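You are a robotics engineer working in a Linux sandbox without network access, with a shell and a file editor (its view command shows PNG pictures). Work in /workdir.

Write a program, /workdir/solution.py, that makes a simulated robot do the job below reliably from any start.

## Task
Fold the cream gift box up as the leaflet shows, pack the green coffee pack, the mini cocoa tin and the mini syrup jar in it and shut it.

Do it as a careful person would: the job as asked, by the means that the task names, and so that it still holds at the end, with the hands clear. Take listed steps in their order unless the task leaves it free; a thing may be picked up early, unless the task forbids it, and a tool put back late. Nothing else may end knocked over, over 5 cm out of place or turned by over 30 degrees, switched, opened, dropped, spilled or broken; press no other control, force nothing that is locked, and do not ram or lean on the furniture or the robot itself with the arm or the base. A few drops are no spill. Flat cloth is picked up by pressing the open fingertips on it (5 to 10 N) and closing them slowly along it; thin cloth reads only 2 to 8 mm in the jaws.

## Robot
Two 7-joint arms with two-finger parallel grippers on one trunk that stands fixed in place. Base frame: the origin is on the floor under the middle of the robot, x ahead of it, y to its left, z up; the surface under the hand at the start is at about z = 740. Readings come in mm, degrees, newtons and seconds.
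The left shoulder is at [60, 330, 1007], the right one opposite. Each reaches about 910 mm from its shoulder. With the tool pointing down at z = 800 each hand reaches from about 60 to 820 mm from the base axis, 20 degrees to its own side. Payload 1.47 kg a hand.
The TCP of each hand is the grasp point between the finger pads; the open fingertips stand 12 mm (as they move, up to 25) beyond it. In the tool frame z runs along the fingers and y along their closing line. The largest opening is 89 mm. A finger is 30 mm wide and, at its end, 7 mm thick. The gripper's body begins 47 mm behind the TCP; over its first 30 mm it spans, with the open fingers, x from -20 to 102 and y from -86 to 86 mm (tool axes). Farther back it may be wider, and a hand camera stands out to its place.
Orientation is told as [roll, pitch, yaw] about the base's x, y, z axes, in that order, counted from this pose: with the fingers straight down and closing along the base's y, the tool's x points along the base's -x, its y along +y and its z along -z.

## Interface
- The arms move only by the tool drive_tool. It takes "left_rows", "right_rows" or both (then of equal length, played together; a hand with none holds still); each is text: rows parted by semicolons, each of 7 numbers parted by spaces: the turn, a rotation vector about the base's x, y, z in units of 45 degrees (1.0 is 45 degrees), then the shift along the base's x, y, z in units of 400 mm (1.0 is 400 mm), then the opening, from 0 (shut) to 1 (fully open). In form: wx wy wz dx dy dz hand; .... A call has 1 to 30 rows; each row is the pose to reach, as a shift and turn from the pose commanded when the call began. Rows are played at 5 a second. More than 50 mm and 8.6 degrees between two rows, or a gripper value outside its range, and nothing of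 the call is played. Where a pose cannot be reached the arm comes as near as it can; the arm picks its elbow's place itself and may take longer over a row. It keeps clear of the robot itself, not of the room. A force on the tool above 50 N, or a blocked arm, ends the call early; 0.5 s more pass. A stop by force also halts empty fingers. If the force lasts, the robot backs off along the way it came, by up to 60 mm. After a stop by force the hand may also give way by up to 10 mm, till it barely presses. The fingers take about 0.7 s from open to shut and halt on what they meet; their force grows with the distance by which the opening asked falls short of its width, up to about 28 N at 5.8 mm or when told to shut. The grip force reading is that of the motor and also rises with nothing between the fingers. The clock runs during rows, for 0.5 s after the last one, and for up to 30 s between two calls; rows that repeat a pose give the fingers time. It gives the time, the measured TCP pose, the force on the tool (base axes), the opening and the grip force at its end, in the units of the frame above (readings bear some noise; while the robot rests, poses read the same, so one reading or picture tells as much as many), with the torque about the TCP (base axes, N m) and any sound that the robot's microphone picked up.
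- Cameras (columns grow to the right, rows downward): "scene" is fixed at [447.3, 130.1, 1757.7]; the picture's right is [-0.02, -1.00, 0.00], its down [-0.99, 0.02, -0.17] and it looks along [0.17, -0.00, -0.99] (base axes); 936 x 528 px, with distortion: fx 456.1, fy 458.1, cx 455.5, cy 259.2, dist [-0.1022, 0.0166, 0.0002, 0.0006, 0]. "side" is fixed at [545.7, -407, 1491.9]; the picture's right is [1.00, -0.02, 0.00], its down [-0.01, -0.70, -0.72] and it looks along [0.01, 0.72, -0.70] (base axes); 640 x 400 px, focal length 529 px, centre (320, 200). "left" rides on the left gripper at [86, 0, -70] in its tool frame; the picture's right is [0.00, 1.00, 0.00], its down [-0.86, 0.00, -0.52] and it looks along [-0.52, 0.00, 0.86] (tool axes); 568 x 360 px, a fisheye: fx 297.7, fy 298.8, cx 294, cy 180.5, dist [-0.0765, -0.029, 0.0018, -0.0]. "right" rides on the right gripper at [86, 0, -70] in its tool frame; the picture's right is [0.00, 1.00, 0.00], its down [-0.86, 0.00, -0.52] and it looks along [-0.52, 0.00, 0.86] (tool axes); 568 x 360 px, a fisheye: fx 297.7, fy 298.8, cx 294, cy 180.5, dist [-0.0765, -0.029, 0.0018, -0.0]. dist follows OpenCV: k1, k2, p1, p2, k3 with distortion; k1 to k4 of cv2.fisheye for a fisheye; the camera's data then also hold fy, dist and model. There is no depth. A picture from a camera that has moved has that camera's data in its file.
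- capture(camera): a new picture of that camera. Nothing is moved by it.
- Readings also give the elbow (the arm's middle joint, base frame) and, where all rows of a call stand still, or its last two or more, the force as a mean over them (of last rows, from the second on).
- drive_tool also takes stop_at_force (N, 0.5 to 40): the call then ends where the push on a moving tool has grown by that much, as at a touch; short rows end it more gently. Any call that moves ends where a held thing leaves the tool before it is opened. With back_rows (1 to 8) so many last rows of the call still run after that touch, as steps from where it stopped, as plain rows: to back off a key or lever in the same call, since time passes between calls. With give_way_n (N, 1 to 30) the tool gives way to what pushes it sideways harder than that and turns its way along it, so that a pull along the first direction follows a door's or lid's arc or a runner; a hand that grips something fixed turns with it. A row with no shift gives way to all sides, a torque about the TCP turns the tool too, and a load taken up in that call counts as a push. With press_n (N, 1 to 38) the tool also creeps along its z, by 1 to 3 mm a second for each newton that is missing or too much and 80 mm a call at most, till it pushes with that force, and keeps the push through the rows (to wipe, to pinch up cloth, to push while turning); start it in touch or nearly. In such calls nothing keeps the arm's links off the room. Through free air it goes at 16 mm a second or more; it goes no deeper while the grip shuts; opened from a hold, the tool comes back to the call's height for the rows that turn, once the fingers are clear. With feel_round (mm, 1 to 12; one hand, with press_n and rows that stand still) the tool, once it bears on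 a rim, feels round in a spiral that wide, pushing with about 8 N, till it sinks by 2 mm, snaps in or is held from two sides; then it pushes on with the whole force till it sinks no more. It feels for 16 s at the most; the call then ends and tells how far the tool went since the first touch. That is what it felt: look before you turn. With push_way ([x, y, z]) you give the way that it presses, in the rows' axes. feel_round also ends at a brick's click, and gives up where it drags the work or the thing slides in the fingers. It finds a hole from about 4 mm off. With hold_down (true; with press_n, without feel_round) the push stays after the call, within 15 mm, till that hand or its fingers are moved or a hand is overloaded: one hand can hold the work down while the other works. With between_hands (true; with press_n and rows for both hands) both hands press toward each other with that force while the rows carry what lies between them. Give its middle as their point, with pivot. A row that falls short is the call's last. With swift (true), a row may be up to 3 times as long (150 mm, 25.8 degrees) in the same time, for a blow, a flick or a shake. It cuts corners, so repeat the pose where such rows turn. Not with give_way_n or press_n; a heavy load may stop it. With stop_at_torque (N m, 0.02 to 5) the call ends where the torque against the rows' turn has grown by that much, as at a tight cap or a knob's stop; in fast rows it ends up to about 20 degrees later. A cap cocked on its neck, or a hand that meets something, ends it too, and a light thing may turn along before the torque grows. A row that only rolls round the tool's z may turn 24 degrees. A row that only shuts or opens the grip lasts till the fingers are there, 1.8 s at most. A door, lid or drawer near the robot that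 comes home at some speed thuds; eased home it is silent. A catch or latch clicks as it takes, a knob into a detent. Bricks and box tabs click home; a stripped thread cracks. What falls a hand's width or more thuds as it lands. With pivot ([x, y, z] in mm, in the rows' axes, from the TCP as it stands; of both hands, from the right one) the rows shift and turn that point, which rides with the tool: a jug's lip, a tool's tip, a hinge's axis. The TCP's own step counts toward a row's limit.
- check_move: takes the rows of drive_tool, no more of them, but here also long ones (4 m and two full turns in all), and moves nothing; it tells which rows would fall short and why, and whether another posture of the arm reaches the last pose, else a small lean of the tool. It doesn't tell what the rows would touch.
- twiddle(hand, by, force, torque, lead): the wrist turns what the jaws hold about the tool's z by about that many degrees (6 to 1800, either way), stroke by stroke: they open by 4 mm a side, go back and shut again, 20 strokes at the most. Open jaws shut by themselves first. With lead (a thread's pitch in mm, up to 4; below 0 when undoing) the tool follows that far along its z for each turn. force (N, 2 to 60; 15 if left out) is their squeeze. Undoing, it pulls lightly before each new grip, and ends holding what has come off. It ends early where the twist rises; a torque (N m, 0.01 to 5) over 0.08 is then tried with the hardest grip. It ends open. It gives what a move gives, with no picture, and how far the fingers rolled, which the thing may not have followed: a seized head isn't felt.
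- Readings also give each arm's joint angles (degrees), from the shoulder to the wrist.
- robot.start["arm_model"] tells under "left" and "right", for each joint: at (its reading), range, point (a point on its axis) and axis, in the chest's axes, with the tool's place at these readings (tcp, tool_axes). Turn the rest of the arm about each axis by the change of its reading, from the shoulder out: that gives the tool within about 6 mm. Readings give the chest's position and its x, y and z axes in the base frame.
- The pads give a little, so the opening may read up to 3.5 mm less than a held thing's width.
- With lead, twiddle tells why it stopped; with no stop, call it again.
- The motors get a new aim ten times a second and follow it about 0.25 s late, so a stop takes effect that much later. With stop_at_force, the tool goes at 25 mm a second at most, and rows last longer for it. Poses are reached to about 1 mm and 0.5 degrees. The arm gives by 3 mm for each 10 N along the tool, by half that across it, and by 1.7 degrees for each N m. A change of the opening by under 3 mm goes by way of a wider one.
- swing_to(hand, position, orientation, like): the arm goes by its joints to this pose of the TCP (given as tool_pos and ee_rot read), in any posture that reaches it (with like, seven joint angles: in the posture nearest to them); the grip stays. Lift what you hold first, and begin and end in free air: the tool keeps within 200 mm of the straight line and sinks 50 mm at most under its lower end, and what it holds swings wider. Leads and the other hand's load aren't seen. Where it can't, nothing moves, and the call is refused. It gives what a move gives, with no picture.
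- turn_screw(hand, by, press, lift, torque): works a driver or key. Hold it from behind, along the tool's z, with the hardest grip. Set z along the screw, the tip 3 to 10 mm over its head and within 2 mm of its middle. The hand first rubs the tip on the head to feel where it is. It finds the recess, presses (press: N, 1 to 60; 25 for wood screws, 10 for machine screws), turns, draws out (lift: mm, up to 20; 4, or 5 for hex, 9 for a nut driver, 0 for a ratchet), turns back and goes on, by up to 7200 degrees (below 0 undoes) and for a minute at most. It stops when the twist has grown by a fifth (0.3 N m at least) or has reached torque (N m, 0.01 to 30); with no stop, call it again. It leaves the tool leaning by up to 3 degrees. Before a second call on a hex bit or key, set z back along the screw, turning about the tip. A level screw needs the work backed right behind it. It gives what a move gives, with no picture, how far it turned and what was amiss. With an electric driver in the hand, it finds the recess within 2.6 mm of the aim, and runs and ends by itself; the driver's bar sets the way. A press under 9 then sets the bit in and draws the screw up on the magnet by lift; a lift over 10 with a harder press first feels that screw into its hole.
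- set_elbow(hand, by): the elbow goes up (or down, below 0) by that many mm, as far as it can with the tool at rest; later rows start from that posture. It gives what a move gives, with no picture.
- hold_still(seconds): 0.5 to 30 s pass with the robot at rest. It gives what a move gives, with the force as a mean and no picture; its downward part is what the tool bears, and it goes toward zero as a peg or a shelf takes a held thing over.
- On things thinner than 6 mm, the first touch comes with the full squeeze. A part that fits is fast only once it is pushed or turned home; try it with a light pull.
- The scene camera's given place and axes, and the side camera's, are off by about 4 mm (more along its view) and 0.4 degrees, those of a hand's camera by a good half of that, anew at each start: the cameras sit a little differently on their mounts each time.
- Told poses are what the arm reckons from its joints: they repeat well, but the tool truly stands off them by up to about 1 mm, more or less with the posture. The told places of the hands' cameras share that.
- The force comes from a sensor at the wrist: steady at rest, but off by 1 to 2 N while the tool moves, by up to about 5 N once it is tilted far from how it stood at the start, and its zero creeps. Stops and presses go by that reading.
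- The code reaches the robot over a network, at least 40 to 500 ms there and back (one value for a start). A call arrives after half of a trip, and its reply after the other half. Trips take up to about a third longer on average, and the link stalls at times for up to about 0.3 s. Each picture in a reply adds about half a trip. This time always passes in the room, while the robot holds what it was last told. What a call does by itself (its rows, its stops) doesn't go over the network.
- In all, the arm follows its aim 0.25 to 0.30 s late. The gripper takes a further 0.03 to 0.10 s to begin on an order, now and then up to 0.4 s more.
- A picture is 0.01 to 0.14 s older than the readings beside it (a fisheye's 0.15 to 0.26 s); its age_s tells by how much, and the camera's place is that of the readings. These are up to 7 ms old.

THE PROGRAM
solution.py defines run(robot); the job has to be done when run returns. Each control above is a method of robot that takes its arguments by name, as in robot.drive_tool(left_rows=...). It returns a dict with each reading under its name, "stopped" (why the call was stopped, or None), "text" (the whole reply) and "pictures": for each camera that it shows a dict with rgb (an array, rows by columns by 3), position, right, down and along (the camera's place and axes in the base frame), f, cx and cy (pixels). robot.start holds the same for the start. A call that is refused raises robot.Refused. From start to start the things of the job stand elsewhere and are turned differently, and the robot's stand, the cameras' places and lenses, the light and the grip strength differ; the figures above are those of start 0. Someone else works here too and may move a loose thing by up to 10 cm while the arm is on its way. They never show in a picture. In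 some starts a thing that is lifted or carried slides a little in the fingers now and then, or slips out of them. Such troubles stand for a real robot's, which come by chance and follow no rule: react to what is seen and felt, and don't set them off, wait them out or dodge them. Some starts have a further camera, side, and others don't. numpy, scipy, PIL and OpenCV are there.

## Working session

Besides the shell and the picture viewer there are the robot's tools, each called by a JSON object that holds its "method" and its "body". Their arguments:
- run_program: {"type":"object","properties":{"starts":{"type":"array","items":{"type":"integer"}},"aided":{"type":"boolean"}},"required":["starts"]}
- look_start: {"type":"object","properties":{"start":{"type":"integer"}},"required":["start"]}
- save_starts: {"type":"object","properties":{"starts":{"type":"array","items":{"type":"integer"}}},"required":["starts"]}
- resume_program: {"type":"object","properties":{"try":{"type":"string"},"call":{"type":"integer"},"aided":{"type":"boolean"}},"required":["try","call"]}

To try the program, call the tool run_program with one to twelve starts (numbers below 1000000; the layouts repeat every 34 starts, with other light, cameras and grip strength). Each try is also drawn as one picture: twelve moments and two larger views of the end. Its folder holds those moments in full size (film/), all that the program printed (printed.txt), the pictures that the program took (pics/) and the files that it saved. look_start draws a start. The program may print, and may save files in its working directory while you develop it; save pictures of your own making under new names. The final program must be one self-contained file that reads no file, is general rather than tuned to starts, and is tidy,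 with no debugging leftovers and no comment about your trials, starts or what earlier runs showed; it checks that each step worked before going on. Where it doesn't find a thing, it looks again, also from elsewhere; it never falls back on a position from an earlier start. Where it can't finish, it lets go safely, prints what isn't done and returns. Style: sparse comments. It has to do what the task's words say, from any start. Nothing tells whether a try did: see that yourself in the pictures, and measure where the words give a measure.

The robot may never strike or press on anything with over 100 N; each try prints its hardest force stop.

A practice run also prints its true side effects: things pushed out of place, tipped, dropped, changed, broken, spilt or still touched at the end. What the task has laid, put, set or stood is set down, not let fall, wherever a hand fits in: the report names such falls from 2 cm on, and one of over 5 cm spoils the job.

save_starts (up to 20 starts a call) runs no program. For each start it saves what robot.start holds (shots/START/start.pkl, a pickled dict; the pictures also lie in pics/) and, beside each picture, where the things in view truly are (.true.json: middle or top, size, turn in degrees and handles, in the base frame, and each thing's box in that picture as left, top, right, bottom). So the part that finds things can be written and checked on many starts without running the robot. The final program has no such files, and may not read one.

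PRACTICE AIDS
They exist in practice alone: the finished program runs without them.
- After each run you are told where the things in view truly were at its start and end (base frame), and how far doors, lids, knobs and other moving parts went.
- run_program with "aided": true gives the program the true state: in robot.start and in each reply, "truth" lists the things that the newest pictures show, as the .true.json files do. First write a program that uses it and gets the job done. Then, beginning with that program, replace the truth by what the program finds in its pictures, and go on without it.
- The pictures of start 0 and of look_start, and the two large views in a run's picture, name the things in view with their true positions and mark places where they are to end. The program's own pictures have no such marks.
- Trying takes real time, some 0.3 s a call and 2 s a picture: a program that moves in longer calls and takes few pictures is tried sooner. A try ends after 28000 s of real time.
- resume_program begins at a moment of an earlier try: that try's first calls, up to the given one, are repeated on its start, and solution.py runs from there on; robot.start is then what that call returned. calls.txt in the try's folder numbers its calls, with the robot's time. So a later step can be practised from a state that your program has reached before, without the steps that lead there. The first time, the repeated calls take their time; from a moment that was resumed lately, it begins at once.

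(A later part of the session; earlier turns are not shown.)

```bash
cd /workdir; cat dev/site.py dev/opening.py dev/shim.py
```

```text
FLAT = card_shape()
ERECT = {'front': 84, 'back': 85, 'front ear': 90, 'back ear': 90, 'wall': 90, 'rim': 88, 'inner wall': 92}
LOOSE = ('lid', 'tuck', 'wing')


def park(rig, h):
    y = min(300, rig.wall - 190) if h == 'left' else -380
    rig.enter(h, *[[WORLD.at([330, y, TABLE + 260], tool(-Z, camera), 40)] for camera in (-Y, X, Y)])


def let_go(rig, h, gap=24, far=80):
    rig.grip(h, gap)
    rig.go(h, backed(rig.cmd[h], far), step=30)


class Site:
    """What is known of the table and the things on it."""

    def __init__(self, rig):
        self.rig, self.items = rig, goods()
        self.mounts = {camera: np.zeros(6) for camera in ('scene', 'left')}
        self.box, self.faces, self.edges = None, FLAT, None

    def look(self, camera):
        return View(self.rig.robot.capture(camera=camera)['pictures'][camera], self.mounts[camera])

    def look_from(self, point, sides, height=250):
        """A picture by the left hand of a point on the table, from the first of these sides that suits the arm."""
        paths = [[WORLD.at([*point[:2], TABLE + height] + .3 * height * side, tool(-Z, side), SPAN)] for side in sides]
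        plan = self.rig.enter('left', *paths)
        return self.look('left'), plan.number

    def read_room(self, view):
        chart = Chart(view)
        front, right, left = self.edges = chart.edges()
        self.rig.wall = left
        if self.box:
            far = chart.within(front + 250, right + 10, left - 10, 330)
            self.rig.leaflet = chart.leaflet(far & ~chart.shadow(self.faces, self.box))

    def search(self, view, yaws):
        chart = Chart(view)
        front, right, left = self.edges
        near = self.box.o[:2] if self.box else np.array([front + 170, right + 240])
        return fit([view], self.faces, chart.search(self.faces, near, yaws, chart.within(front - 30, right - 30, left, 450)))

    def survey(self):
        """Finds the table, the leaflet and the blank, and learns the cameras' errors from the blank's outline."""
        rig = self.rig
        self.read_room(View(rig.reply['pictures']['scene'], self.mounts['scene']))
        rig.wall -= 10
        park(rig, 'right')
        for attempt in range(4):
            for mount in self.mounts.values():
                mount[:] = 0
            scene = self.look('scene')
            self.box, share = self.search(scene, range(0, 360, 5))
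            self.read_room(scene)
            rig.wall -= 10
            if share < .4:
                park(rig, 'left')
                continue
            self.spot_items(scene)
            sides, views = [-X, -Y, X, Y], []
            for _ in range(2):
                view, k = self.look_from(self.box.out([50, 0, 0]), sides)
                views.append(view)
                sides = [sides[k - 2], sides[k - 1], sides[k - 3]] if len(sides) == 4 else sides
            box, share = fit(views, FLAT, self.box, 24)
            box, share = fit(views + [scene], FLAT, box, 24, calibrate=True)
            shares = [fit([view], FLAT, box, 3)[1] for view in views + [scene]]
            note(rig, 'survey %s %s %s' % (np.array(shares) * 100, self.mounts['scene'], self.mounts['left']))
            if min(shares) > .3:
                self.box = box
                self.read_room(scene)
                for view in [scene] + views:
                    self.spot_items(view)
                return
        raise Trouble('the flat box was not found')

    def spot_items(self, view):
        for item in self.items:
            if not item.packed:
                self.spot(item, view)

    def spot(self, item, view):
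        """Looks for an item on the table in one picture, and notes its place if it is there."""
        high, low = Chart(view, item.size[2] - 4), Chart(view)
        near = high.spot(item, high.within(*self.edges, 520) & ~high.shadow(self.faces, self.box))
        if near is None:
            return False
        yaws = [0] if item.round else range(0, 180, 10)
        frame = low.search(item.faces, near, yaws, np.linalg.norm(low.POINTS - near, axis=2) < 25)
        frame, share = fit([view], item.faces, frame, 6)
        note(self.rig, 'spot %s %s %.0f %.2f' % (item.name, frame.o[:2], frame.yaw, share))
        if share > .4:
            item.frame = frame
        return share > .4

    def shape(self, angles, unsure=()):
        self.faces = card_shape(angles, unsure)
        corners = np.concatenate([face for face, _ in self.faces])
        low, tall = corners[corners[:, 2] < 60], corners[corners[:, 2] > 60]
        self.bounds = [(part.min(0), part.max(0)) for part in (low, tall) if len(part)]
        self.place(self.box)

    def place(self, box):
        self.box = box
        self.rig.solids = [(box, *bounds) for bounds in self.bounds]

    def locate(self, free=()):
        """Finds the box again, and tells by how much (mm) it has moved. Free hands may be moved for a better view."""
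        for attempt in range(3):
            scene = self.look('scene')
            views = [scene, self.look('left')]
            box, share = fit(views, self.faces, self.box, 8)
            other, other_share = fit(views, self.faces, self.search(scene, self.box.yaw + np.arange(-60, 61, 5))[0], 8)
            if other_share > share + .08:
                box, share = other, other_share
            note(self.rig, 'locate %s %.1f share %.2f/%.2f' % (box.o[:2], box.yaw, share, other_share))
            if share > .3 or not free:
                break
            if 'right' in free:
                park(self.rig, 'right')
            if 'left' in free:
                self.look_from(self.box.o, [rot(Z, 120 * attempt + a) @ Y for a in (45, 90, 0)], 300)
        if share < .15:
            if free:
                raise Trouble('the box was lost from sight')
            return 0.
        moved = np.linalg.norm(box.o - self.box.o) + 2 * abs(wrap(box.yaw - self.box.yaw))
        self.place(box)
        return moved

    def clearance(self, points):
        """How far points at the table's height are from the wall, the robot, the leaflet and the items."""
        gaps = [self.rig.wall - points[..., 1], points[..., 0] - 190]
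        gaps += [self.rig.from_leaflet(points)] if self.rig.leaflet else []
        gaps += [np.linalg.norm((points - item.frame.o)[..., :2], axis=-1) - item.radius
                 for item in self.items if item.frame and not item.packed]
        return np.min(gaps, 0)


def lowest(R, gap):
    """How far the lowest fingertip corner lies below the tip's middle."""
    return -min((R @ [x, y, 0])[2] for x in (-15, 15) for y in (-gap / 2 - 6, gap / 2 + 6))


def leaning(side, camera, lean, toward=0.):
    """The hand leaning out to one side of the box, and toward its front."""
    return rot(Y, -toward) @ rot(X, -side * lean) @ tool(-Z, camera)


def pin_path(box, x, y, R):
    pin = box.at([x, y, CARD + 4 + lowest(R, 0)], R, 0)
    return [backed(pin, 60), pin]


class Lift:
    """Gets the fingers' narrow sides under the edge of the front wall, which lies flat, and raises it.

    One finger drags the edge up by friction; the other stays low and then takes it over."""
    GAP = 26

    def __init__(self, box, y, camera, lean):
        self.edge, self.camera, self.lean, self.level = box.sub([-HALF_DEPTH - HEIGHT, y, 0]), camera, lean, 0.

    def pose(self, finger, x, z=0., lean=0., yaw=0., roll=0.):
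        R = rot(Y, -lean) @ rot(Z, yaw) @ rot(X, roll) @ tool(-Z, self.camera * X)
        y = finger * (self.GAP / 2 + 3)
        corner = tip(self.GAP, 15 * self.camera, -y * self.camera)
        floor = lowest(R, self.GAP) + (R @ (corner - tip(self.GAP)))[2]
        return self.edge.at([x, y, self.level + max(z, floor)], R, self.GAP, corner)

    def low(self, x, z=0.):
        return self.pose(1, x, z, yaw=-4, roll=-.7)

    def swap(self, x):
        return [self.pose(1, x + .5 * k / 3, yaw=-4, roll=7.5 * k / 3) for k in (1, 2, 3)] + [
            self.pose(1, x + .5, roll=7.5), self.pose(-1, x + .5, yaw=6, roll=7.5)]

    def arc(self, x):
        path = []
        for a in (7, 10, 14, 19, 25, 32, 40, 50, 60, 70, 80, 85):
            lean = np.interp(a, [4, 25, 60, 90], [0, self.lean, self.lean, 10])
            under, fade = np.interp(a, [10, 30, 60], [3, 5, 12]), max(0, 1 - a / 40)
            path.append(self.pose(-1, x * (.4 + .6 * fade) + HEIGHT * (1 - cos(a)) + under * sin(lean),
                                  HEIGHT * sin(a) - under * cos(lean), lean, 6 * fade, 7.5 * fade))
        return path + [self.pose(-1, 10, 45, 15), self.pose(-1, -15, 70, 15)]

    def path(self):
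        return [self.low(20, 45), self.low(-7)] + self.arc(5)[1::3]

    def sound(self, rig, h):
        """Takes the table's level from the top of the card, since the edge may overhang the table."""
        rig.go(h, self.low(20, 45), self.low(20, CARD + 3), step=25)
        start = rig.cmd[h][0][2]
        touch = rig.feel(h, -Z, 1.5, 7, .8)
        if touch is None:
            raise Trouble('the front wall was not felt')
        self.level = 3 - start + rig.cmd[h][0][2] + touch / 3 + .4
        note(rig, 'level %.1f' % self.level, h)

    def run(self, rig, h, push):
        rig.go(h, self.low(20, 8), self.low(-7, 8), self.low(-7, 3), self.low(-7), step=12)
        rest = rig.force(h)
        for x in np.arange(-1, 20, 1.5):
            rig.go(h, self.low(x), step=2.5)
            f = self.edge.R.T @ (rig.force(h) - rest)
            if -f[0] - .4 * max(f[2], 0) > push:
                note(rig, 'edge at %.1f' % x, h)
                rig.go(h, *self.swap(x), turn=3)
                rig.go(h, *self.arc(x + .5), step=9, turn=5)
                return True
        rig.go(h, self.low(x, 45))
        return False


def plan_lift(site):
    """Which hand lifts the front wall and how, and how the other pins the base meanwhile."""
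    rig, box, best = site.rig, site.box, None
    hands = sorted(HANDS, key=lambda h: -SIDE[h] * (-box.R[1, 0] - .3))
    for h, lean, camera in itertools.product(hands, (25, 14), (-1, 1)):
        away = box.R.T @ (SIDE[OTHER[h]] * Y - .4 * X)
        y = -36 if away[1] > 0 else 36
        lift = Lift(box, y, camera, lean)
        if site.clearance(lift.edge.out([[-20, -12, 0], [-20, 12, 0]])).min() < 22:
            lift = Lift(box, -y, camera, lean)
        plan = rig.choose(h, [lift.path()])
        if plan.least < (best[0] if best else 0):
            continue
        ways = sorted((-90, -60, -30, 0, 30, 60, 90), key=lambda a: -(rot(Z, a) @ X) @ away)
        pins = [pin_path(box, 10, 10 * sin(a), rot(Z, a) @ rot(Y, 35) @ tool(-Z, side)) for a in ways[:4] for side in (X, -Y, Y)]
        pin = rig.choose(OTHER[h], pins, plan)
        least = min(plan.least, pin.least) - (lean < 25) * 8
        if not best or least > best[0]:
            best = least, h, lift, plan, pin.path
        if least > 18:
            break
    return best if best and best[0] > 4 else None


def draw_nearer(site):
    """Pushes a blank whose front wall faces away, and is out of reach, toward the robot by that wall's edge."""
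    rig, box = site.rig, site.box
    slide = np.clip((box.o[0] - site.edges[0] - 120) / max(-box.R[0, 0], .3), 0, 130)
    while slide > 20 and site.clearance(box.out(OUTLINE + slide * X)).min() < 10:
        slide -= 10
    if slide <= 20:
        raise Trouble('neither hand can get at the front wall')

    def path(camera, lean):
        R = rot(Y, lean) @ tool(-Z, camera * X)
        return [box.at([-HALF_DEPTH - HEIGHT - 29, 0, lowest(R, 60) + z], R, 60) for z in (50, 4)]

    options = [(h, rig.choose(h, [path(camera, lean) for lean in (10, 20) for camera in (1, -1)])) for h in HANDS]
    h, plan = max(options, key=lambda option: option[1].score)
    rig.go(h, *rig.follow(h, plan).path, step=25)
    touch = rig.feel(h, -Z, 1.5, 9, .8)
    if touch is None:
        raise Trouble('the table was not felt')
    rig.move(h, Z * (touch / 3 + .3))
    rig.move(h, box.R @ X * (slide + 14), step=10)
    rig.move(h, box.R @ [-10, 0, 60])
    site.place(box.sub(slide * X))
    park(rig, h)


def raise_front(site):
    rig = site.rig
    for attempt in range(6):
        choice = plan_lift(site)
        if not choice:
            draw_nearer(site)
            site.locate(HANDS)
            continue
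        _, h, lift, plan, pin = choice
        other = OTHER[h]
        rig.follow(h, plan)
        rig.enter(other, pin, beside=plan)
        done, box = False, site.box
        if site.locate() < 15:
            rig.go(other, pin[-1], step=25)
            rig.press(other, 30)
            if site.locate() < 15:
                lift.edge = site.box.sub(box.into(lift.edge.o))
                lift.sound(rig, h)
                done = lift.run(rig, h, 7) or lift.run(rig, h, 5)
                note(rig, 'lifted', h)
            rig.go(other, backed(rig.cmd[other], 15), step=5)
            rig.go(other, backed(rig.cmd[other], 80))
        for hand in (other, h):
            park(rig, hand)
        if done:
            return site.shape({'front': 45}, ('front', 'front ear'))
        site.locate(HANDS)
    raise Trouble('the front wall could not be raised')


OUTLINE = np.concatenate([ring(face, 30)[0] for face, sure in card_shape(unsure=('front', 'front ear', 'base', 'rim'))[::2] if sure])


def home_of(site):
    """Where the box is folded: near the table's front right corner, square to the robot."""
    front, right, _ = site.edges
    spots = [Frame.flat(x, right + y, 0) for x in np.arange(front + 60, front + 200, 10) for y in (135, 120, 105)]
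    reach = np.r_[OUTLINE, [[u, 235, 0] for u in (-75, -20, 35, 95)]]
    return max(spots, key=lambda spot: 4 * min(site.clearance(spot.out(reach)).min(), 25) + .5 * spot.o[1]
               - abs(spot.o[0] - np.clip(front + 100, 420, 520)))


def route(site, goal, turn):
    """Frames along which the blank slides clear of other things to a goal, and the least clearance on the way."""
    start, cell, turns = site.box, 14., max(1, round(abs(turn) / 5))
    front, right, _ = site.edges
    outlines = [OUTLINE @ rot(Z, goal.yaw - turn * k / turns).T for k in range(turns + 1)]
    scale = np.array([cell, cell, 2.5 * abs(turn) / turns])

    @functools.cache
    def room(node):
        middle = goal.o + [cell * node[0], cell * node[1], 0]
        return min(site.clearance(middle + outlines[node[2]]).min(), middle[0] - front - 20, middle[1] - right - 20)

    first = (*np.round((start.o - goal.o)[:2] / cell).astype(int), turns)
    heap, came = [(0, 0, first, None)], {}
    while (0, 0, 0) not in came:
        _, cost, node, before = heapq.heappop(heap)
        if node in came:
            continue
        came[node] = before
        for step in itertools.product((-1, 0, 1), (-1, 0, 1), (0, -1)):
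            to = tuple(a + b for a, b in zip(node, step))
            if to not in came and to[2] >= 0:
                total = cost + np.linalg.norm(scale * step) + .15 * np.clip(25 - room(to), 0, 40) ** 2
                heapq.heappush(heap, (total + 1.3 * np.linalg.norm(scale * to), total, to, node))
    nodes = [(0, 0, 0)]
    while came[nodes[-1]]:
        nodes.append(came[nodes[-1]])
    smooth = ndimage.uniform_filter1d(np.array(nodes[::-1], float), 3, axis=0)[2:-1:2]
    frames = [Frame.flat(*goal.o[:2] + cell * node[:2], goal.yaw - turn * node[2] / turns) for node in smooth]
    return frames + [goal], min(map(room, nodes[:max(len(nodes) - 3, 1)]))


def front_grip(box, y, camera, gap=0., out=0.):
    """Fingers astride the front wall where it stands upright."""
    return box.at([-HALF_DEPTH - out, y, CARD / 2 + 13], tool(-Z, camera * Y), gap)


def leaned(box, grip, angle):
    """The hand that holds the front wall, with that wall at an angle."""
    return turned(grip, box.out([-HALF_DEPTH, 0, CARD / 2]), box.R @ Y, angle - 90)


def tipped(box, grip, angle):
    """The hand that holds the front wall, with the base raised about its back edge."""
    return shifted(grip, box.R @ [1 - cos(angle), 0, sin(angle)] * 2 * HALF_DEPTH)


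def plan_carry(site, home):
    """A hand, its grip and the frames through which it takes the blank: all the way home if it can."""
    rig, box = site.rig, site.box
    turn = wrap(home.yaw - box.yaw)
    routes = [route(site, home, t) for t in [turn] + [turn - 360 * np.sign(turn)] * (abs(turn) > 140)]
    routes.sort(key=lambda found: -min(found[1], 15))
    options = []
    for part in (1, .6, .3):
        for (frames, room), (h, y, camera) in itertools.product(routes, (
                ('right', -60, -1), ('right', 60, 1), ('left', 60, 1), ('left', -60, -1), ('right', -60, 1), ('left', 60, -1))):
            frames = frames[:max(1, round(part * len(frames)))]
            astride = front_grip(box, y, camera, 56, 24)
            path = [shifted(astride, 70 * Z), astride] + [front_grip(frame, y, camera) for frame in [box] + frames]
            last = (h, y, camera) == ('right', -60, -1) and frames[-1] is home
            if last:
                path += [tipped(home, path[-1], 90), path[-1], leaned(home, path[-1], 45)]
            elif len(routes[0][0]) < 3:
                continue
            plan = rig.choose(h, [path])
            options.append((min(plan.least, 15) + min(room, 10) + 10 * part + 3 * last, h, y, camera, frames, plan, last))
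            if plan.least > 15 and room > 5:
                return options[-1][1:]
    return max(options, key=lambda option: option[0])[1:]


def bring_home(site):
    """Takes the blank by its front wall to where it is folded. The right hand ends holding that wall upright."""
    rig, misses = site.rig, 0
    for attempt in range(8):
        site.locate(HANDS)
        site.spot_items(site.look('scene'))
        box, home = site.box, home_of(site)
        h, y, camera, frames, plan, last = plan_carry(site, home)
        rig.follow(h, plan)
        if site.locate() > 8:
            continue
        box = site.box
        rig.go(h, front_grip(box, y, camera, 56, 24), step=25)
        rig.go(h, *[front_grip(box, y, camera, gap, out) for gap, out in ((30, 11), (8, 0))], step=5)
        held = rig.clasp(h, 1.2, 5)
        note(rig, 'pinch', h)
        if held:
            rig.go(h, *[front_grip(frame, y, camera) for frame in frames], step=15, turn=5)
            site.place(frames[-1])
            site.shape({'front': 90}, ('front', 'front ear'))
            if last and rig.clasp(h, 1.2, 5):
                site.look_from(site.box.out([60, 150, 0]), [X, rot(Z, 45) @ X, Y, -Y], 200)
                if site.locate() < 20:
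                    return
        rig.go(h, front_grip(site.box, y, camera, 56, 24), step=6)
        rig.move(h, 80 * Z)
        park(rig, h)
        site.shape({'front': 45}, ('front', 'front ear'))
        misses = 0 if held else misses + 1
        if misses:
            site.shape({})
            site.locate(HANDS)
            raise_front(site)
    raise Trouble('the box could not be brought to a place for folding')


# ---- dev shim ----
import builtins, json, time
np.set_printoptions(precision=1,suppress=True,linewidth=200)
_log=open('log.txt','w')
_jl=open('joints.txt','w')
def print(*a): builtins.print(*a,file=_log,flush=True)
MODEL={'left': {'at': [-66.89, -62.67, 31.98, 135.38, 28.77, 101.67, 135.32], 'range': [[-175.0, 175.0], [-116.0, 118.0], [-175.0, 175.0], [-3.0, 181.0], [-175.0, 175.0], [-95.0, 178.0], [-175.0, 175.0]], 'point': [[60.0, 330.0, 0.0], [60.0, 330.0, 0.0], [-42.2, 90.6, 134.5], [-8.6, 98.5, 174.1], [246.7, 297.7, 310.0], [246.7, 297.7, 310.0], [301.0, 350.9, 213.0]], 'axis': [[0.0, 0.0, -1.0], [-0.9198, 0.3925, 0.0], [0.3487, 0.8171, -0.4592], [-0.6847, 0.5566, 0.4705], [-0.6977, -0.6872, -0.2025], [-0.7016, 0.7126, -0.001], [-0.0009, 0.0006, 1.0]], 'slides': [False, False, False, False, False, False, False], 'tcp': [301.1, 350.8, 63.2], 'tool_axes': [[-1.0, 0.0021, -0.0009], [0.0021, 1.0, -0.0006], [0.0009, -0.0006, -1.0]]}, 'right': {'at': [36.18, 12.6, 6.88, 90.8, -1.54, 76.71, -136.75], 'range': [[-175.0, 175.0], [-116.0, 118.0], [-175.0, 175.0], [-3.0, 181.0], [-175.0, 175.0], [-95.0, 178.0], [-175.0, 175.0]], 'point': [[60.0, -330.0, 0.0], [60.0, -330.0, 0.0], [111.6, -292.3, 285.9], [148.9, -257.2, 274.6], [406.1, -18.1, 271.1], [406.1, -18.1, 271.1], [461.5, 34.0, 174.1]], 'axis': [[0.0, 0.0, 1.0], [-0.5903, 0.8072, 0.0], [0.1761, 0.1288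, 0.9759], [-0.6804, 0.7323, 0.0261], [0.7088, 0.6668, -0.2302], [-0.6852, 0.7284, -0.0001], [-0.0001, -0.0003, -1.0]], 'slides': [False, False, False, False, False, False, False], 'tcp': [461.4, 33.9, 24.3], 'tool_axes': [[-1.0, -0.0001, 0.0001], [-0.0001, 1.0, -0.0003], [-0.0001, -0.0003, -1.0]]}}
TRUTH={}; FRESH={}
class Spy:
    def __init__(s,robot):
        s.r=robot; s.start=dict(robot.start); s.start.setdefault('arm_model',MODEL); s.Refused=robot.Refused; s.n=0; s.t=s.start.get('t',0); s.note(s.start)
    def note(s,r):
        s.t=r.get('t',s.t)
        if 'left_joint angles' in r: _jl.write(json.dumps([s.n]+[r[h+k] for h in HANDS for k in('_joint angles','_tool_pos','_ee_rot','_elbow','_force','_finger_gap')])+'\n'); _jl.flush()
        if r.get('truth'):
            FRESH.clear()
            for t in r['truth']: k=t['name'].replace('cream gift box ',''); TRUTH[k]=FRESH[k]=t
        odd={k:v for k,v in r.items() if k not in('text','truth','pictures','t','stopped','arm_model','taken') and not k.startswith(('left_','right_','chest','stops so far','stopped')) and 'joints allow' not in k}
        if odd or r.get('stopped'): print('   ! call',s.n,(r.get('stopped') or '')[:90],str(odd)[:200])
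    def __getattr__(s,name):
        def f(**kw):
            s.n+=1; r=getattr(s.r,name)(**kw); s.note(r)
            if name=='swing_to': print('   swing',kw['hand'],np.array(kw['like']).round(),np.array(r[kw['hand']+'_joint angles']).round(),r['t'])
            return r
        return f
PIV={'front wall':(-51.4,0),'back wall':(51.4,0),'left outer wall':(0,93.2),'right outer wall':(0,-93.2),'cream gift box':(0,0)}
def truebox():
    t=TRUTH['cream gift box']; P=[];Q=[]
    for k,uv in PIV.items():
        if k in FRESH: P.append(uv); Q.append(FRESH[k].get('pivot',FRESH[k]['centre'])[:2])
    yaw=t['yaw']+90
    if len(P)<3: return Frame.flat(*t['centre'][:2],yaw)
    P=np.array(P,float);Q=np.array(Q,float); p=P-P.mean(0); q=Q-Q.mean(0)
    y2=np.degrees(np.arctan2((p[:,0]*q[:,1]-p[:,1]*q[:,0]).sum(),(p*q).sum())); yaw=yaw+np.clip(wrap(y2-yaw),-.5,.5)*.7
    return Frame.flat(*(Q.mean(0)-rot(Z,yaw)[:2,:2]@P.mean(0)),yaw)
SHORT={'front wall':'F','back wall':'B','lid':'lid','tuck flap':'tuck'}
for s_,S_ in(('left','L'),('right','R')): SHORT.update({s_+' front ear':S_+'fe',s_+' back ear':S_+'be',s_+' outer wall':S_+'o',s_+' wall top':S_+'t',s_+' inner wall':S_+'i',s_+' lid wing':S_+'w'})
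def st(rig,tag,h=None,B=None):
    t=TRUTH.get('cream gift box')
    s='%s c%d t%.0f '%(tag,rig.robot.n,rig.robot.t)
    if h: s+='F%s gap%.1f '%(rig.force(h) if B is None else B.R.T@rig.force(h),rig.gap(h))
    if t: s+=' '.join('%s%s%.0f'%(v,'=' if k in FRESH else '~',TRUTH[k]['now']) for k,v in SHORT.items() if k in TRUTH and abs(TRUTH[k]['now'])>1.5)+' box%s %.0f t%s'%([int(c) for c in t['centre']],wrap(t['yaw']+90),t['tilt'])
    print(s)
def snap(rig,c,name):
    p=rig.look(c); cv2.imwrite(name+'.png',p['rgb'][...,::-1]); json.dump({k:(v.tolist() if hasattr(v,'tolist') else v) for k,v in p.items() if k!='rgb'},open(name+'.json','w')); return p

def note(rig,tag,h=None): st(rig,tag+(' '+h[0].upper() if h else ''),h)
```

```bash
cd /workdir; cat dev_ctx4/steps.py
```

```text
# The blank, in the frame of its base: x toward the lid, y to the left. Hinges lie at half the card's thickness.
CARD, HALF_DEPTH, HALF_WIDTH, HEIGHT = 2.6, 51.4, 93.2, 51.1
EAR_HINGE, FLAP, LID, TUCK, WING_HINGE = 90., 108.3, 99.7, 45., 82.


def lowest(R, gap):
    """How far the lowest fingertip corner lies below the tip's middle."""
    return -min((R @ [x, y, 0])[2] for x in (-15, 15) for y in (-gap / 2 - 6, gap / 2 + 6))


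def pin_pose(box, x, y, R):
    return box.at([x, y, CARD + 4 + lowest(R, 0)], R, 0)


class Lift:
    """Gets the fingers' narrow sides under the free edge of a flap that lies flat, and raises it.

    One finger drags the edge up by friction, the other stays on the table and then takes it over."""

    def __init__(self, edge, length, gap, camera=-1, first=1, lean=25.):
        self.edge, self.length, self.gap, self.camera, self.first, self.lean = edge, length, gap, camera, first, lean
        self.offset = gap / 2 + 3
        self.level = 0.

    def pose(self, finger, x, z=None, lean=0., yaw=0., roll=0.):
        R = rot(Y, -lean) @ rot(Z, yaw * self.first) @ rot(X, roll * self.first) @ tool(-Z, self.camera * X)
        y = finger * self.first * self.offset
        corner = tip(self.gap, 15 * self.camera, -y * self.camera)
        floor = self.level + lowest(R, self.gap) + (R @ (corner - tip(self.gap)))[2]
        return self.edge.at([x, y, floor if z is None else max(z, floor)], R, self.gap, corner)

    def approach(self):
        return [self.pose(1, -7, 45, yaw=-4), self.pose(1, -7, 3, yaw=-4, roll=-.7)]

    def swap(self, x):
        return [self.pose(1, x + .5 * k / 3, yaw=-4, roll=7.5 * k / 3) for k in (1, 2, 3)] + [
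            self.pose(1, x + .5, roll=7.5), self.pose(-1, x + .5, yaw=6, roll=7.5)]

    def arc(self, x, until):
        path = []
        for a in [a for a in (7, 10, 14, 19, 25, 32, 40, 50, 60, 70, 80, 90) if a < until] + [until]:
            lean = np.interp(a, [4, 25, 60, 90], [0, self.lean, self.lean, min(self.lean, 10)])
            under, fade = np.interp(a, [10, 30, 60], [3, 5, 12]), max(0, 1 - a / 40)
            path.append(self.pose(-1, x * (.4 + .6 * fade) + self.length * (1 - cos(a)) + under * sin(lean),
                                  self.level + self.length * sin(a) - under * cos(lean), lean, 6 * fade, 7.5 * fade))
        return path

    def path(self, until):
        return self.approach() + self.arc(5, until)[1::3]

    def run(self, rig, h, push, until):
        rig.go(h, *self.approach())
        rest, start = rig.force(h), rig.cmd[h][0]
        touch = rig.feel(h, -Z, 1., 7, .8)
        if touch is None:
            raise Trouble('no table beside the flap')
        self.level = 3 - start[2] + rig.cmd[h][0][2] + touch / 3 + .3
        for x in np.arange(-1, 22, 1.5):
            rig.go(h, self.pose(1, x, yaw=-4, roll=-.7), step=2.5)
            f = self.edge.R.T @ (rig.force(h) - rest)
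            if -f[0] - .4 * max(f[2], 0) > push:
                break
        else:
            raise Trouble('the edge of the flap was not felt')
        rig.go(h, *self.swap(x), turn=3)
        rig.go(h, *self.arc(x + .5, until), step=9, turn=5)


def front_grip(box, y, angle, camera, gap, roll=0.):
    """Fingers astride the front wall, which stands at the given angle."""
    wall = box.sub([-HALF_DEPTH, y, CARD / 2], rot(Y, angle - 90))
    R = rot(X, roll) @ tool(-Z, camera * Y)
    return wall.at([0, 0, 13 + lowest(R, 0)], R, gap)
def raise_back(rig, box, y):
    """With the front wall in the right hand: creases the back wall's hinge, then bends it well past upright."""
    def tipped(angle):
        return shifted(front_grip(box, y, 90, -1, 0), box.R @ [1 - cos(angle), 0, sin(angle)] * 2 * HALF_DEPTH)

    leaning = rot(X, -35) @ tool(-Z, X)

    def push(angle, r, below):
        return box.at([HALF_DEPTH + r * cos(angle), 40, r * sin(angle) - below], leaning, 0, tip(0, -15))

    pin = pin_pose(box, 73, 50, rot(Y, 22) @ rot(X, -28) @ tool(-Z, X))
    rig.enter('left', [backed(pin, 60), pin, push(50, 230, 0), push(145, 110, 0)])
    rig.go('left', pin)
    rig.press('left', 30)
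    st(rig,'pinned','left')
    rig.go('right', *[tipped(a) for a in range(10, 91, 10)], step=18)
    st(rig,'tipped','right'); snap(rig,'side','b1')
    rig.go('right', *[tipped(a) for a in range(80, 39, -10)], step=18)
    st(rig,'tipped','right')
    rig.go('left', backed(rig.cmd['left'], 15), step=8)
    rig.go('left', backed(rig.cmd['left'], 60), push(50, 240, 0))
    rig.go('right', *[tipped(a) for a in (30, 20, 10, 0)], step=18)
    st(rig,'lowered','right'); snap(rig,'side','b2')
    rig.go('left', push(38, 220, 0), push(35, 208, 20), *[push(a, 196, 22) for a in range(40, 61, 10)], step=20)
    st(rig,'push60','left'); snap(rig,'side','c1')
    arc = [(70, 196, 22, 90), (80, 196, 22, 80), (90, 196, 30, 70), (98, 150, 0, 60), (105, 115, 0, 50), (115, 110, 0, 45)]
    rig.play({'left': [push(*a[:3]) for a in arc], 'right': [front_grip(box, y, a[3], -1, 0) for a in arc]}, step=20, turn=6)
    st(rig,'push115','left'); snap(rig,'side','c2')
    for a in (125,133,138,143,148):
        rig.go('left', push(a, 110, 0), step=12)
        st(rig,'push%d'%a,'left')
    snap(rig,'side','c3')
    rig.go('left', *[push(a, 110, 0) for a in (130,115,100,85)], push(80,150,0), push(75,196,0),push(75,230,0), step=20)
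    st(rig,'released','left')
    rig.go('right', front_grip(box, y, 90, -1, 0), turn=6)
    st(rig,'front up','right'); snap(rig,'side','c4')


def leaning(side, camera, lean, toward=0.):
    """The hand leaning out to one side of the box, and toward its front."""
    return rot(Y, -toward) @ rot(X, -side * lean) @ tool(-Z, camera)


def ear_sweep(box, side, end, wall_angle, angles):
    """The shut fingertips push an ear of the front (end -1) or back (end 1) wall round its hinge."""
    hinge = np.array([end * HALF_DEPTH, side * EAR_HINGE, CARD / 2])
    up = np.array([end * cos(wall_angle), 0, sin(wall_angle)])
    inward = np.array([-end * sin(wall_angle), 0, cos(wall_angle)])
    path = []
    for a in angles:
        along, normal = cos(a) * side * Y + sin(a) * inward, cos(a) * inward - sin(a) * side * Y
        R = leaning(side, -side * Y, 45, np.interp(a, [60, 140], [0, 20]) * (end > 0))
        stand_off = max(normal @ R @ p for x in (-1, 1) for y in (-1, 1) for p in ([15 * x, 6 * y, 0], [8 * x, 13 * y, -10]))
        path.append(box.at(hinge + 20 * up + 30 * along - (stand_off + CARD / 2) * normal, R, 0))
    return path


def tipped(box, side, angle):
    """The hand that holds the front wall, with the base raised about its back edge."""
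    return shifted(holding(box, side, 90), box.R @ [1 - cos(angle), 0, sin(angle)] * 2 * HALF_DEPTH)


def holding(box, side, angle, gap=0.):
    return front_grip(box, side * 60, angle, side, gap)


def fold_ears(rig, box, side):
    h = HAND[side]
    R = leaning(side, -side * Y, 45)
    angles = list(range(-20, 141, 20)) + [155]
    rear, front = ear_sweep(box, side, 1, 69, angles), ear_sweep(box, side, -1, 90, angles)
    rig.enter(h, [box.at([95, side * 175, 65], R, 0), rear[0], rear[-1], front[0], front[-1]])
    rig.go(h, *rear, step=14)
    st(rig,'rear',h); snap(rig,'side',h+'1')
    rig.go(h, *rear[-2:3:-1], box.at([0, side * 160, 40], R, 0), box.at([-75, side * 160, 40], R, 0), step=25)
    rig.go(h, *front, step=14)
    st(rig,'front',h)
    rig.go(h, *front[-2:3:-1], box.at([-25, side * 170, 45], R, 0), step=25)


def raise_flap(rig, box, side):
    h = HAND[side]

    def at(v, w, lean):
        return box.at([-22, side * v, w], leaning(side, -side * Y, lean), 0, tip(0, 15))

    rise = [at(HALF_WIDTH + r * cos(a), r * sin(a), lean)
            for a, r, lean in ((22, 97, 45), (34, 96, 45), (47, 96, 42), (60, 97, 36), (74, 97, 30), (88, 97, 25))]
    rig.go(h, at(220, 55, 45), at(218, 26, 45), step=25)
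    rig.go(OTHER[h], tipped(box, -side, 16), tipped(box, -side, 32), step=18)
    rig.go(h, at(190, 26, 45), step=15)
    st(rig,'under',h); snap(rig,'side',h+'2')
    rig.go(OTHER[h], holding(box, -side, 58), step=10)
    st(rig,'lowered',h)
    rig.go(h, *rise, step=14)
    st(rig,'risen',h)
    rig.go(h, *rise[-2:1:-1], at(185, 70, 40), at(185, 110, 35), step=25)
    rig.go(OTHER[h], holding(box, -side, 90), turn=6)
    st(rig,'rest',h); snap(rig,'side',h+'3')


def take_front(rig, box, side):
    """Passes the front wall from the other hand to this side's."""
    h = HAND[side]
    astride = holding(box, side, 90, 24)
    rig.enter(h, [backed(astride, 70), astride, holding(box, side, 58), tipped(box, side, 32)])
    rig.go(h, astride, step=25)
    print('took',rig.grip(h, 0))
    rig.grip(OTHER[h], 24)
    rig.go(OTHER[h], backed(rig.cmd[OTHER[h]], 90))
    st(rig,'handed',h)


def take_ears(rig, box, side):
    """Pinches both ears of one side and draws them down, which sets both long walls upright."""
    h = HAND[side]

    def at(u, w, gap, v=EAR_HINGE):
        return box.at([u, side * v, w], leaning(side, -X, 0, 9), gap)

    rig.enter(h, [at(4, 80, 30, 95), at(4, 26, 30), at(-2, 6, 0)])
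    rig.go(h, at(4, 26, 30, 95), step=20)
    st(rig,'astride',h); snap(rig,h,'t1')
    rig.go(h, at(4, 26, 10), step=4)
    rig.go(h, at(4, 26, 0))
    rig.grip(h,0)
    st(rig,'pinched',h); snap(rig,h,'t2')
    for u, w in ((1.5, 19), (-.5, 12), (-2, 6), (-2, 2), (-2, -2)):
        rig.go(h, at(u, w, 0), step=3)
        snap(rig,'scene','t3')
        st(rig,'drag %s'%box.into(rig.point(h,tip(0))),h)
        if rig.force(h)[2]>33: break
    snap(rig,h,'t4')




def roll_over(rig, box, side):
    """Stands a side wall up, rolls its inner wall over the ears and squeezes it home."""
    h = HAND[side]

    def heel(a, r, lean):
        return box.at([-12, side * (HALF_WIDTH + r * cos(a)), r * sin(a)], leaning(side, -X, lean, 8), 0,
                      tip(0, 0, -side * 13) - 10 * Z)

    def inner(v, w, lean, gap, u=-12):
        return box.at([u, side * v, w], leaning(side, -X, lean, 8), gap, tip(gap, 0, -side * (gap / 2 + 3)))

    def astride(gap):
        return box.at([-4, side * (EAR_HINGE - .25 * max(gap - 10, 0)), 18], leaning(side, -X, 0, 8), gap)

    rise = [heel(*k) for k in ((25, 130, 30), (30, 105, 32), (45, 96, 34), (60, 96, 32), (75, 96, 28), (88, 96, 25))]
    over = [inner(90 - r * sin(a) + 5 * cos(a), 54 + r * cos(a), lean, gap) for a, r, lean, gap in
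            ((20, 38, 20, 10), (40, 35, 15, 20), (60, 31, 10, 28), (80, 28, 5, 36), (90, 27, 0, 36))]
    rig.enter(h, rise + over + [astride(36)])
    for p in rise:
        rig.go(h, p, step=14)
        st(rig,'rise',h)
    snap(rig,h,h+'r1')
    for p in over:
        rig.go(h, p, step=10)
        st(rig,'over',h)
    for w in (42, 30, 18):
        rig.go(h, inner(63, w, 0, 36, -4), step=10)
        st(rig,'down',h)
    snap(rig,h,h+'r2'); snap(rig,'side',h+'r3')
    for gap in (28, 20, 14, 10, 0):
        rig.go(h, astride(gap), astride(gap), step=4)
        st(rig,'shut',h)
    snap(rig,h,h+'r4')


LID_HINGE = np.array([HALF_DEPTH + HEIGHT * cos(85), 0, CARD / 2 + HEIGHT * sin(85)])


def lid_frame(box, opening):
    """x from the hinge along the lid, z out of its inner face."""
    return box.sub(LID_HINGE, rot(Y, opening - 180))


def stand_off(R, normal):
    """How far the shut fingers stand out from their tip's middle along a direction."""
    return max(normal @ R @ p for x in (-1, 1) for y in (-1, 1) for p in ([15 * x, 6 * y, 0], [8 * x, 13 * y, -10]))


def tuck_frame(box, angle):
    return lid_frame(box, 95).sub([LID, 0, 0], rot(Y, -angle))


def hold_tuck(rig, box, side):
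    h = HAND[side]
    astride = tuck_frame(box, 58).at([9, -side * 40, 0], tool(-X, side * Y), 32)
    rig.enter(h, [backed(astride, 60), astride])
    rig.go(h, astride, step=25)
    print('held', rig.grip(h, 0))
    rig.move(h, -3 * Z)
    st(rig,'held',h)


def hold_side(rig, box, side):
    h = HAND[side]
    astride = box.at([-12, side * EAR_HINGE, 38], leaning(side, -X, 0, 16), 24)
    rig.enter(h, [backed(astride, 50), astride])
    rig.go(h, astride, step=25)
    print('held', rig.grip(h, 0))
    rig.move(h, -3 * Z)
    st(rig,'held',h)


def fold_wing(rig, box, side):
    h = HAND[side]
    lid = lid_frame(box, 95)

    def at(angle, r=31):
        along, normal = cos(angle) * side * Y + sin(angle) * Z, cos(angle) * Z - sin(angle) * side * Y
        yaw = np.interp(angle, [0, 90, 170], [-15, 0, 25])
        R = tool(-side * Y - np.tan(np.radians(yaw)) * Z - .2 * X, X)
        return lid.at([58, side * WING_HINGE, 0] + r * along - (stand_off(R, normal) + CARD / 2) * normal, R, 0)

    sweep = [at(a) for a in (-25, 0, 20, 40, 60, 80, 100, 120, 140, 160, 170, 180, 190)]
    rig.enter(h, [backed(sweep[0], 50)] + sweep)
    for k,p in enumerate(sweep):
        rig.go(h, p, step=14); st(rig,'wing %s'%rig.force(OTHER[h]),h)
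        if k in (11,): snap(rig,h,h+'w9')
    rig.go(h, *sweep[-2:3:-1], step=20)
    rig.go(h, backed(rig.cmd[h], 60), step=25)
    snap(rig,'side',h+'w10'); st(rig,'wing rest',h)


def bend_tuck(rig, box):
    def at(angle, gap, y=-58):
        return tuck_frame(box, angle).at([24, y, 0], tool(Y, -X), gap)

    rig.enter('right', [at(0, 36, -150), at(0, 36), at(60, 0), at(114, 0)])
    rig.go('right', at(0, 36), step=20)
    print(rig.grip('right', 0))
    rig.go('right', *[at(a, 0) for a in (15, 30, 45, 60, 75, 90, 102, 114)])
    st(rig,'tuck','right')
    rig.go('right', *[at(a, 0) for a in (100, 85, 70, 58)])
    let_go(rig, 'right', 30, 95)
    st(rig,'tuck rest','right')


def let_go(rig, h, gap=22, far=80):
    rig.grip(h, gap)
    rig.go(h, backed(rig.cmd[h], far), step=30)


def park(rig, h):
    side = SIDE[h]
    y = min(300, rig.wall - 190) if h == 'left' else -380
    rig.enter(h, [WORLD.at([330, y, TABLE + 260], tool(-Z, -Y if h == 'left' else -Y), 40)])


def standing(box):
    """The room that the box takes up with its lid open."""
    return [(box, np.array([-60, -97, 0]), np.array([60, 97, 56])), (box, np.array([20, -125, 50]), np.array([75, 125, 200]))]


def lid_path(box, camera):
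    def at(opening, x, z, gap, finger):
        slant = np.clip(40, 65 - opening, 97 - opening)
        R = tool([-cos(slant), 0, sin(slant)], camera)
        return lid_frame(box, opening).at([x, 10, z], R, gap, tip(gap, 0, finger * np.sign(R[2, 1]) * gap / 2))

    def corner(opening, bend, wide=0., r=27.):
        gap = (r * sin(bend) + CARD) / cos(np.clip(40, 65 - opening, 97 - opening)) + wide
        return at(opening, LID + r * cos(bend) + CARD / 2, r * sin(bend), gap, 1)

    take = [backed(corner(95, 56, 16), 55), corner(95, 56, 16), corner(95, 75, 10), corner(93, 90, 4)]
    swing = [corner(o, 100) for o in (85, 75, 65, 55, 45, 36, 29, 23, 18)]
    return take + swing + [at(o, LID - 30, -CARD / 2, 60, -1) for o in (17, 8, 0)]


def shut_lid(rig, box):
    """The right hand takes the corner of lid and tuck between its fingers; the left one backs the box."""
    paths = [lid_path(box, camera) for camera in (-Y, Y)]
    path = paths[rig.enter('right', *paths)]
    R = rot(Z, -25) @ leaning(1, X, 60, -15)
    stop = box.at([HALF_DEPTH + 4.5 + stand_off(R, -X), 22, 33], R, 0)
    rig.enter('left', [shifted(stop, box.R @ [25, 50, 50]), shifted(stop, box.R @ [12, 0, 0]), stop], beside=path)
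    rig.go('left', shifted(stop, box.R @ [12, 0, 0]), stop, step=20)
    st(rig,'stop','left')
    for k,p in enumerate(path):
        rig.go('right', p, step=12, turn=5); st(rig,'lid %s'%rig.force('left'),'right')
        if k in (3,9,12,15): snap(rig,'side','s%d'%k); snap(rig,'right','r%d'%k)
    rig.go('right', backed(rig.cmd['right'], 50), step=12)
    snap(rig,'side','s20'); st(rig,'free','right')
```

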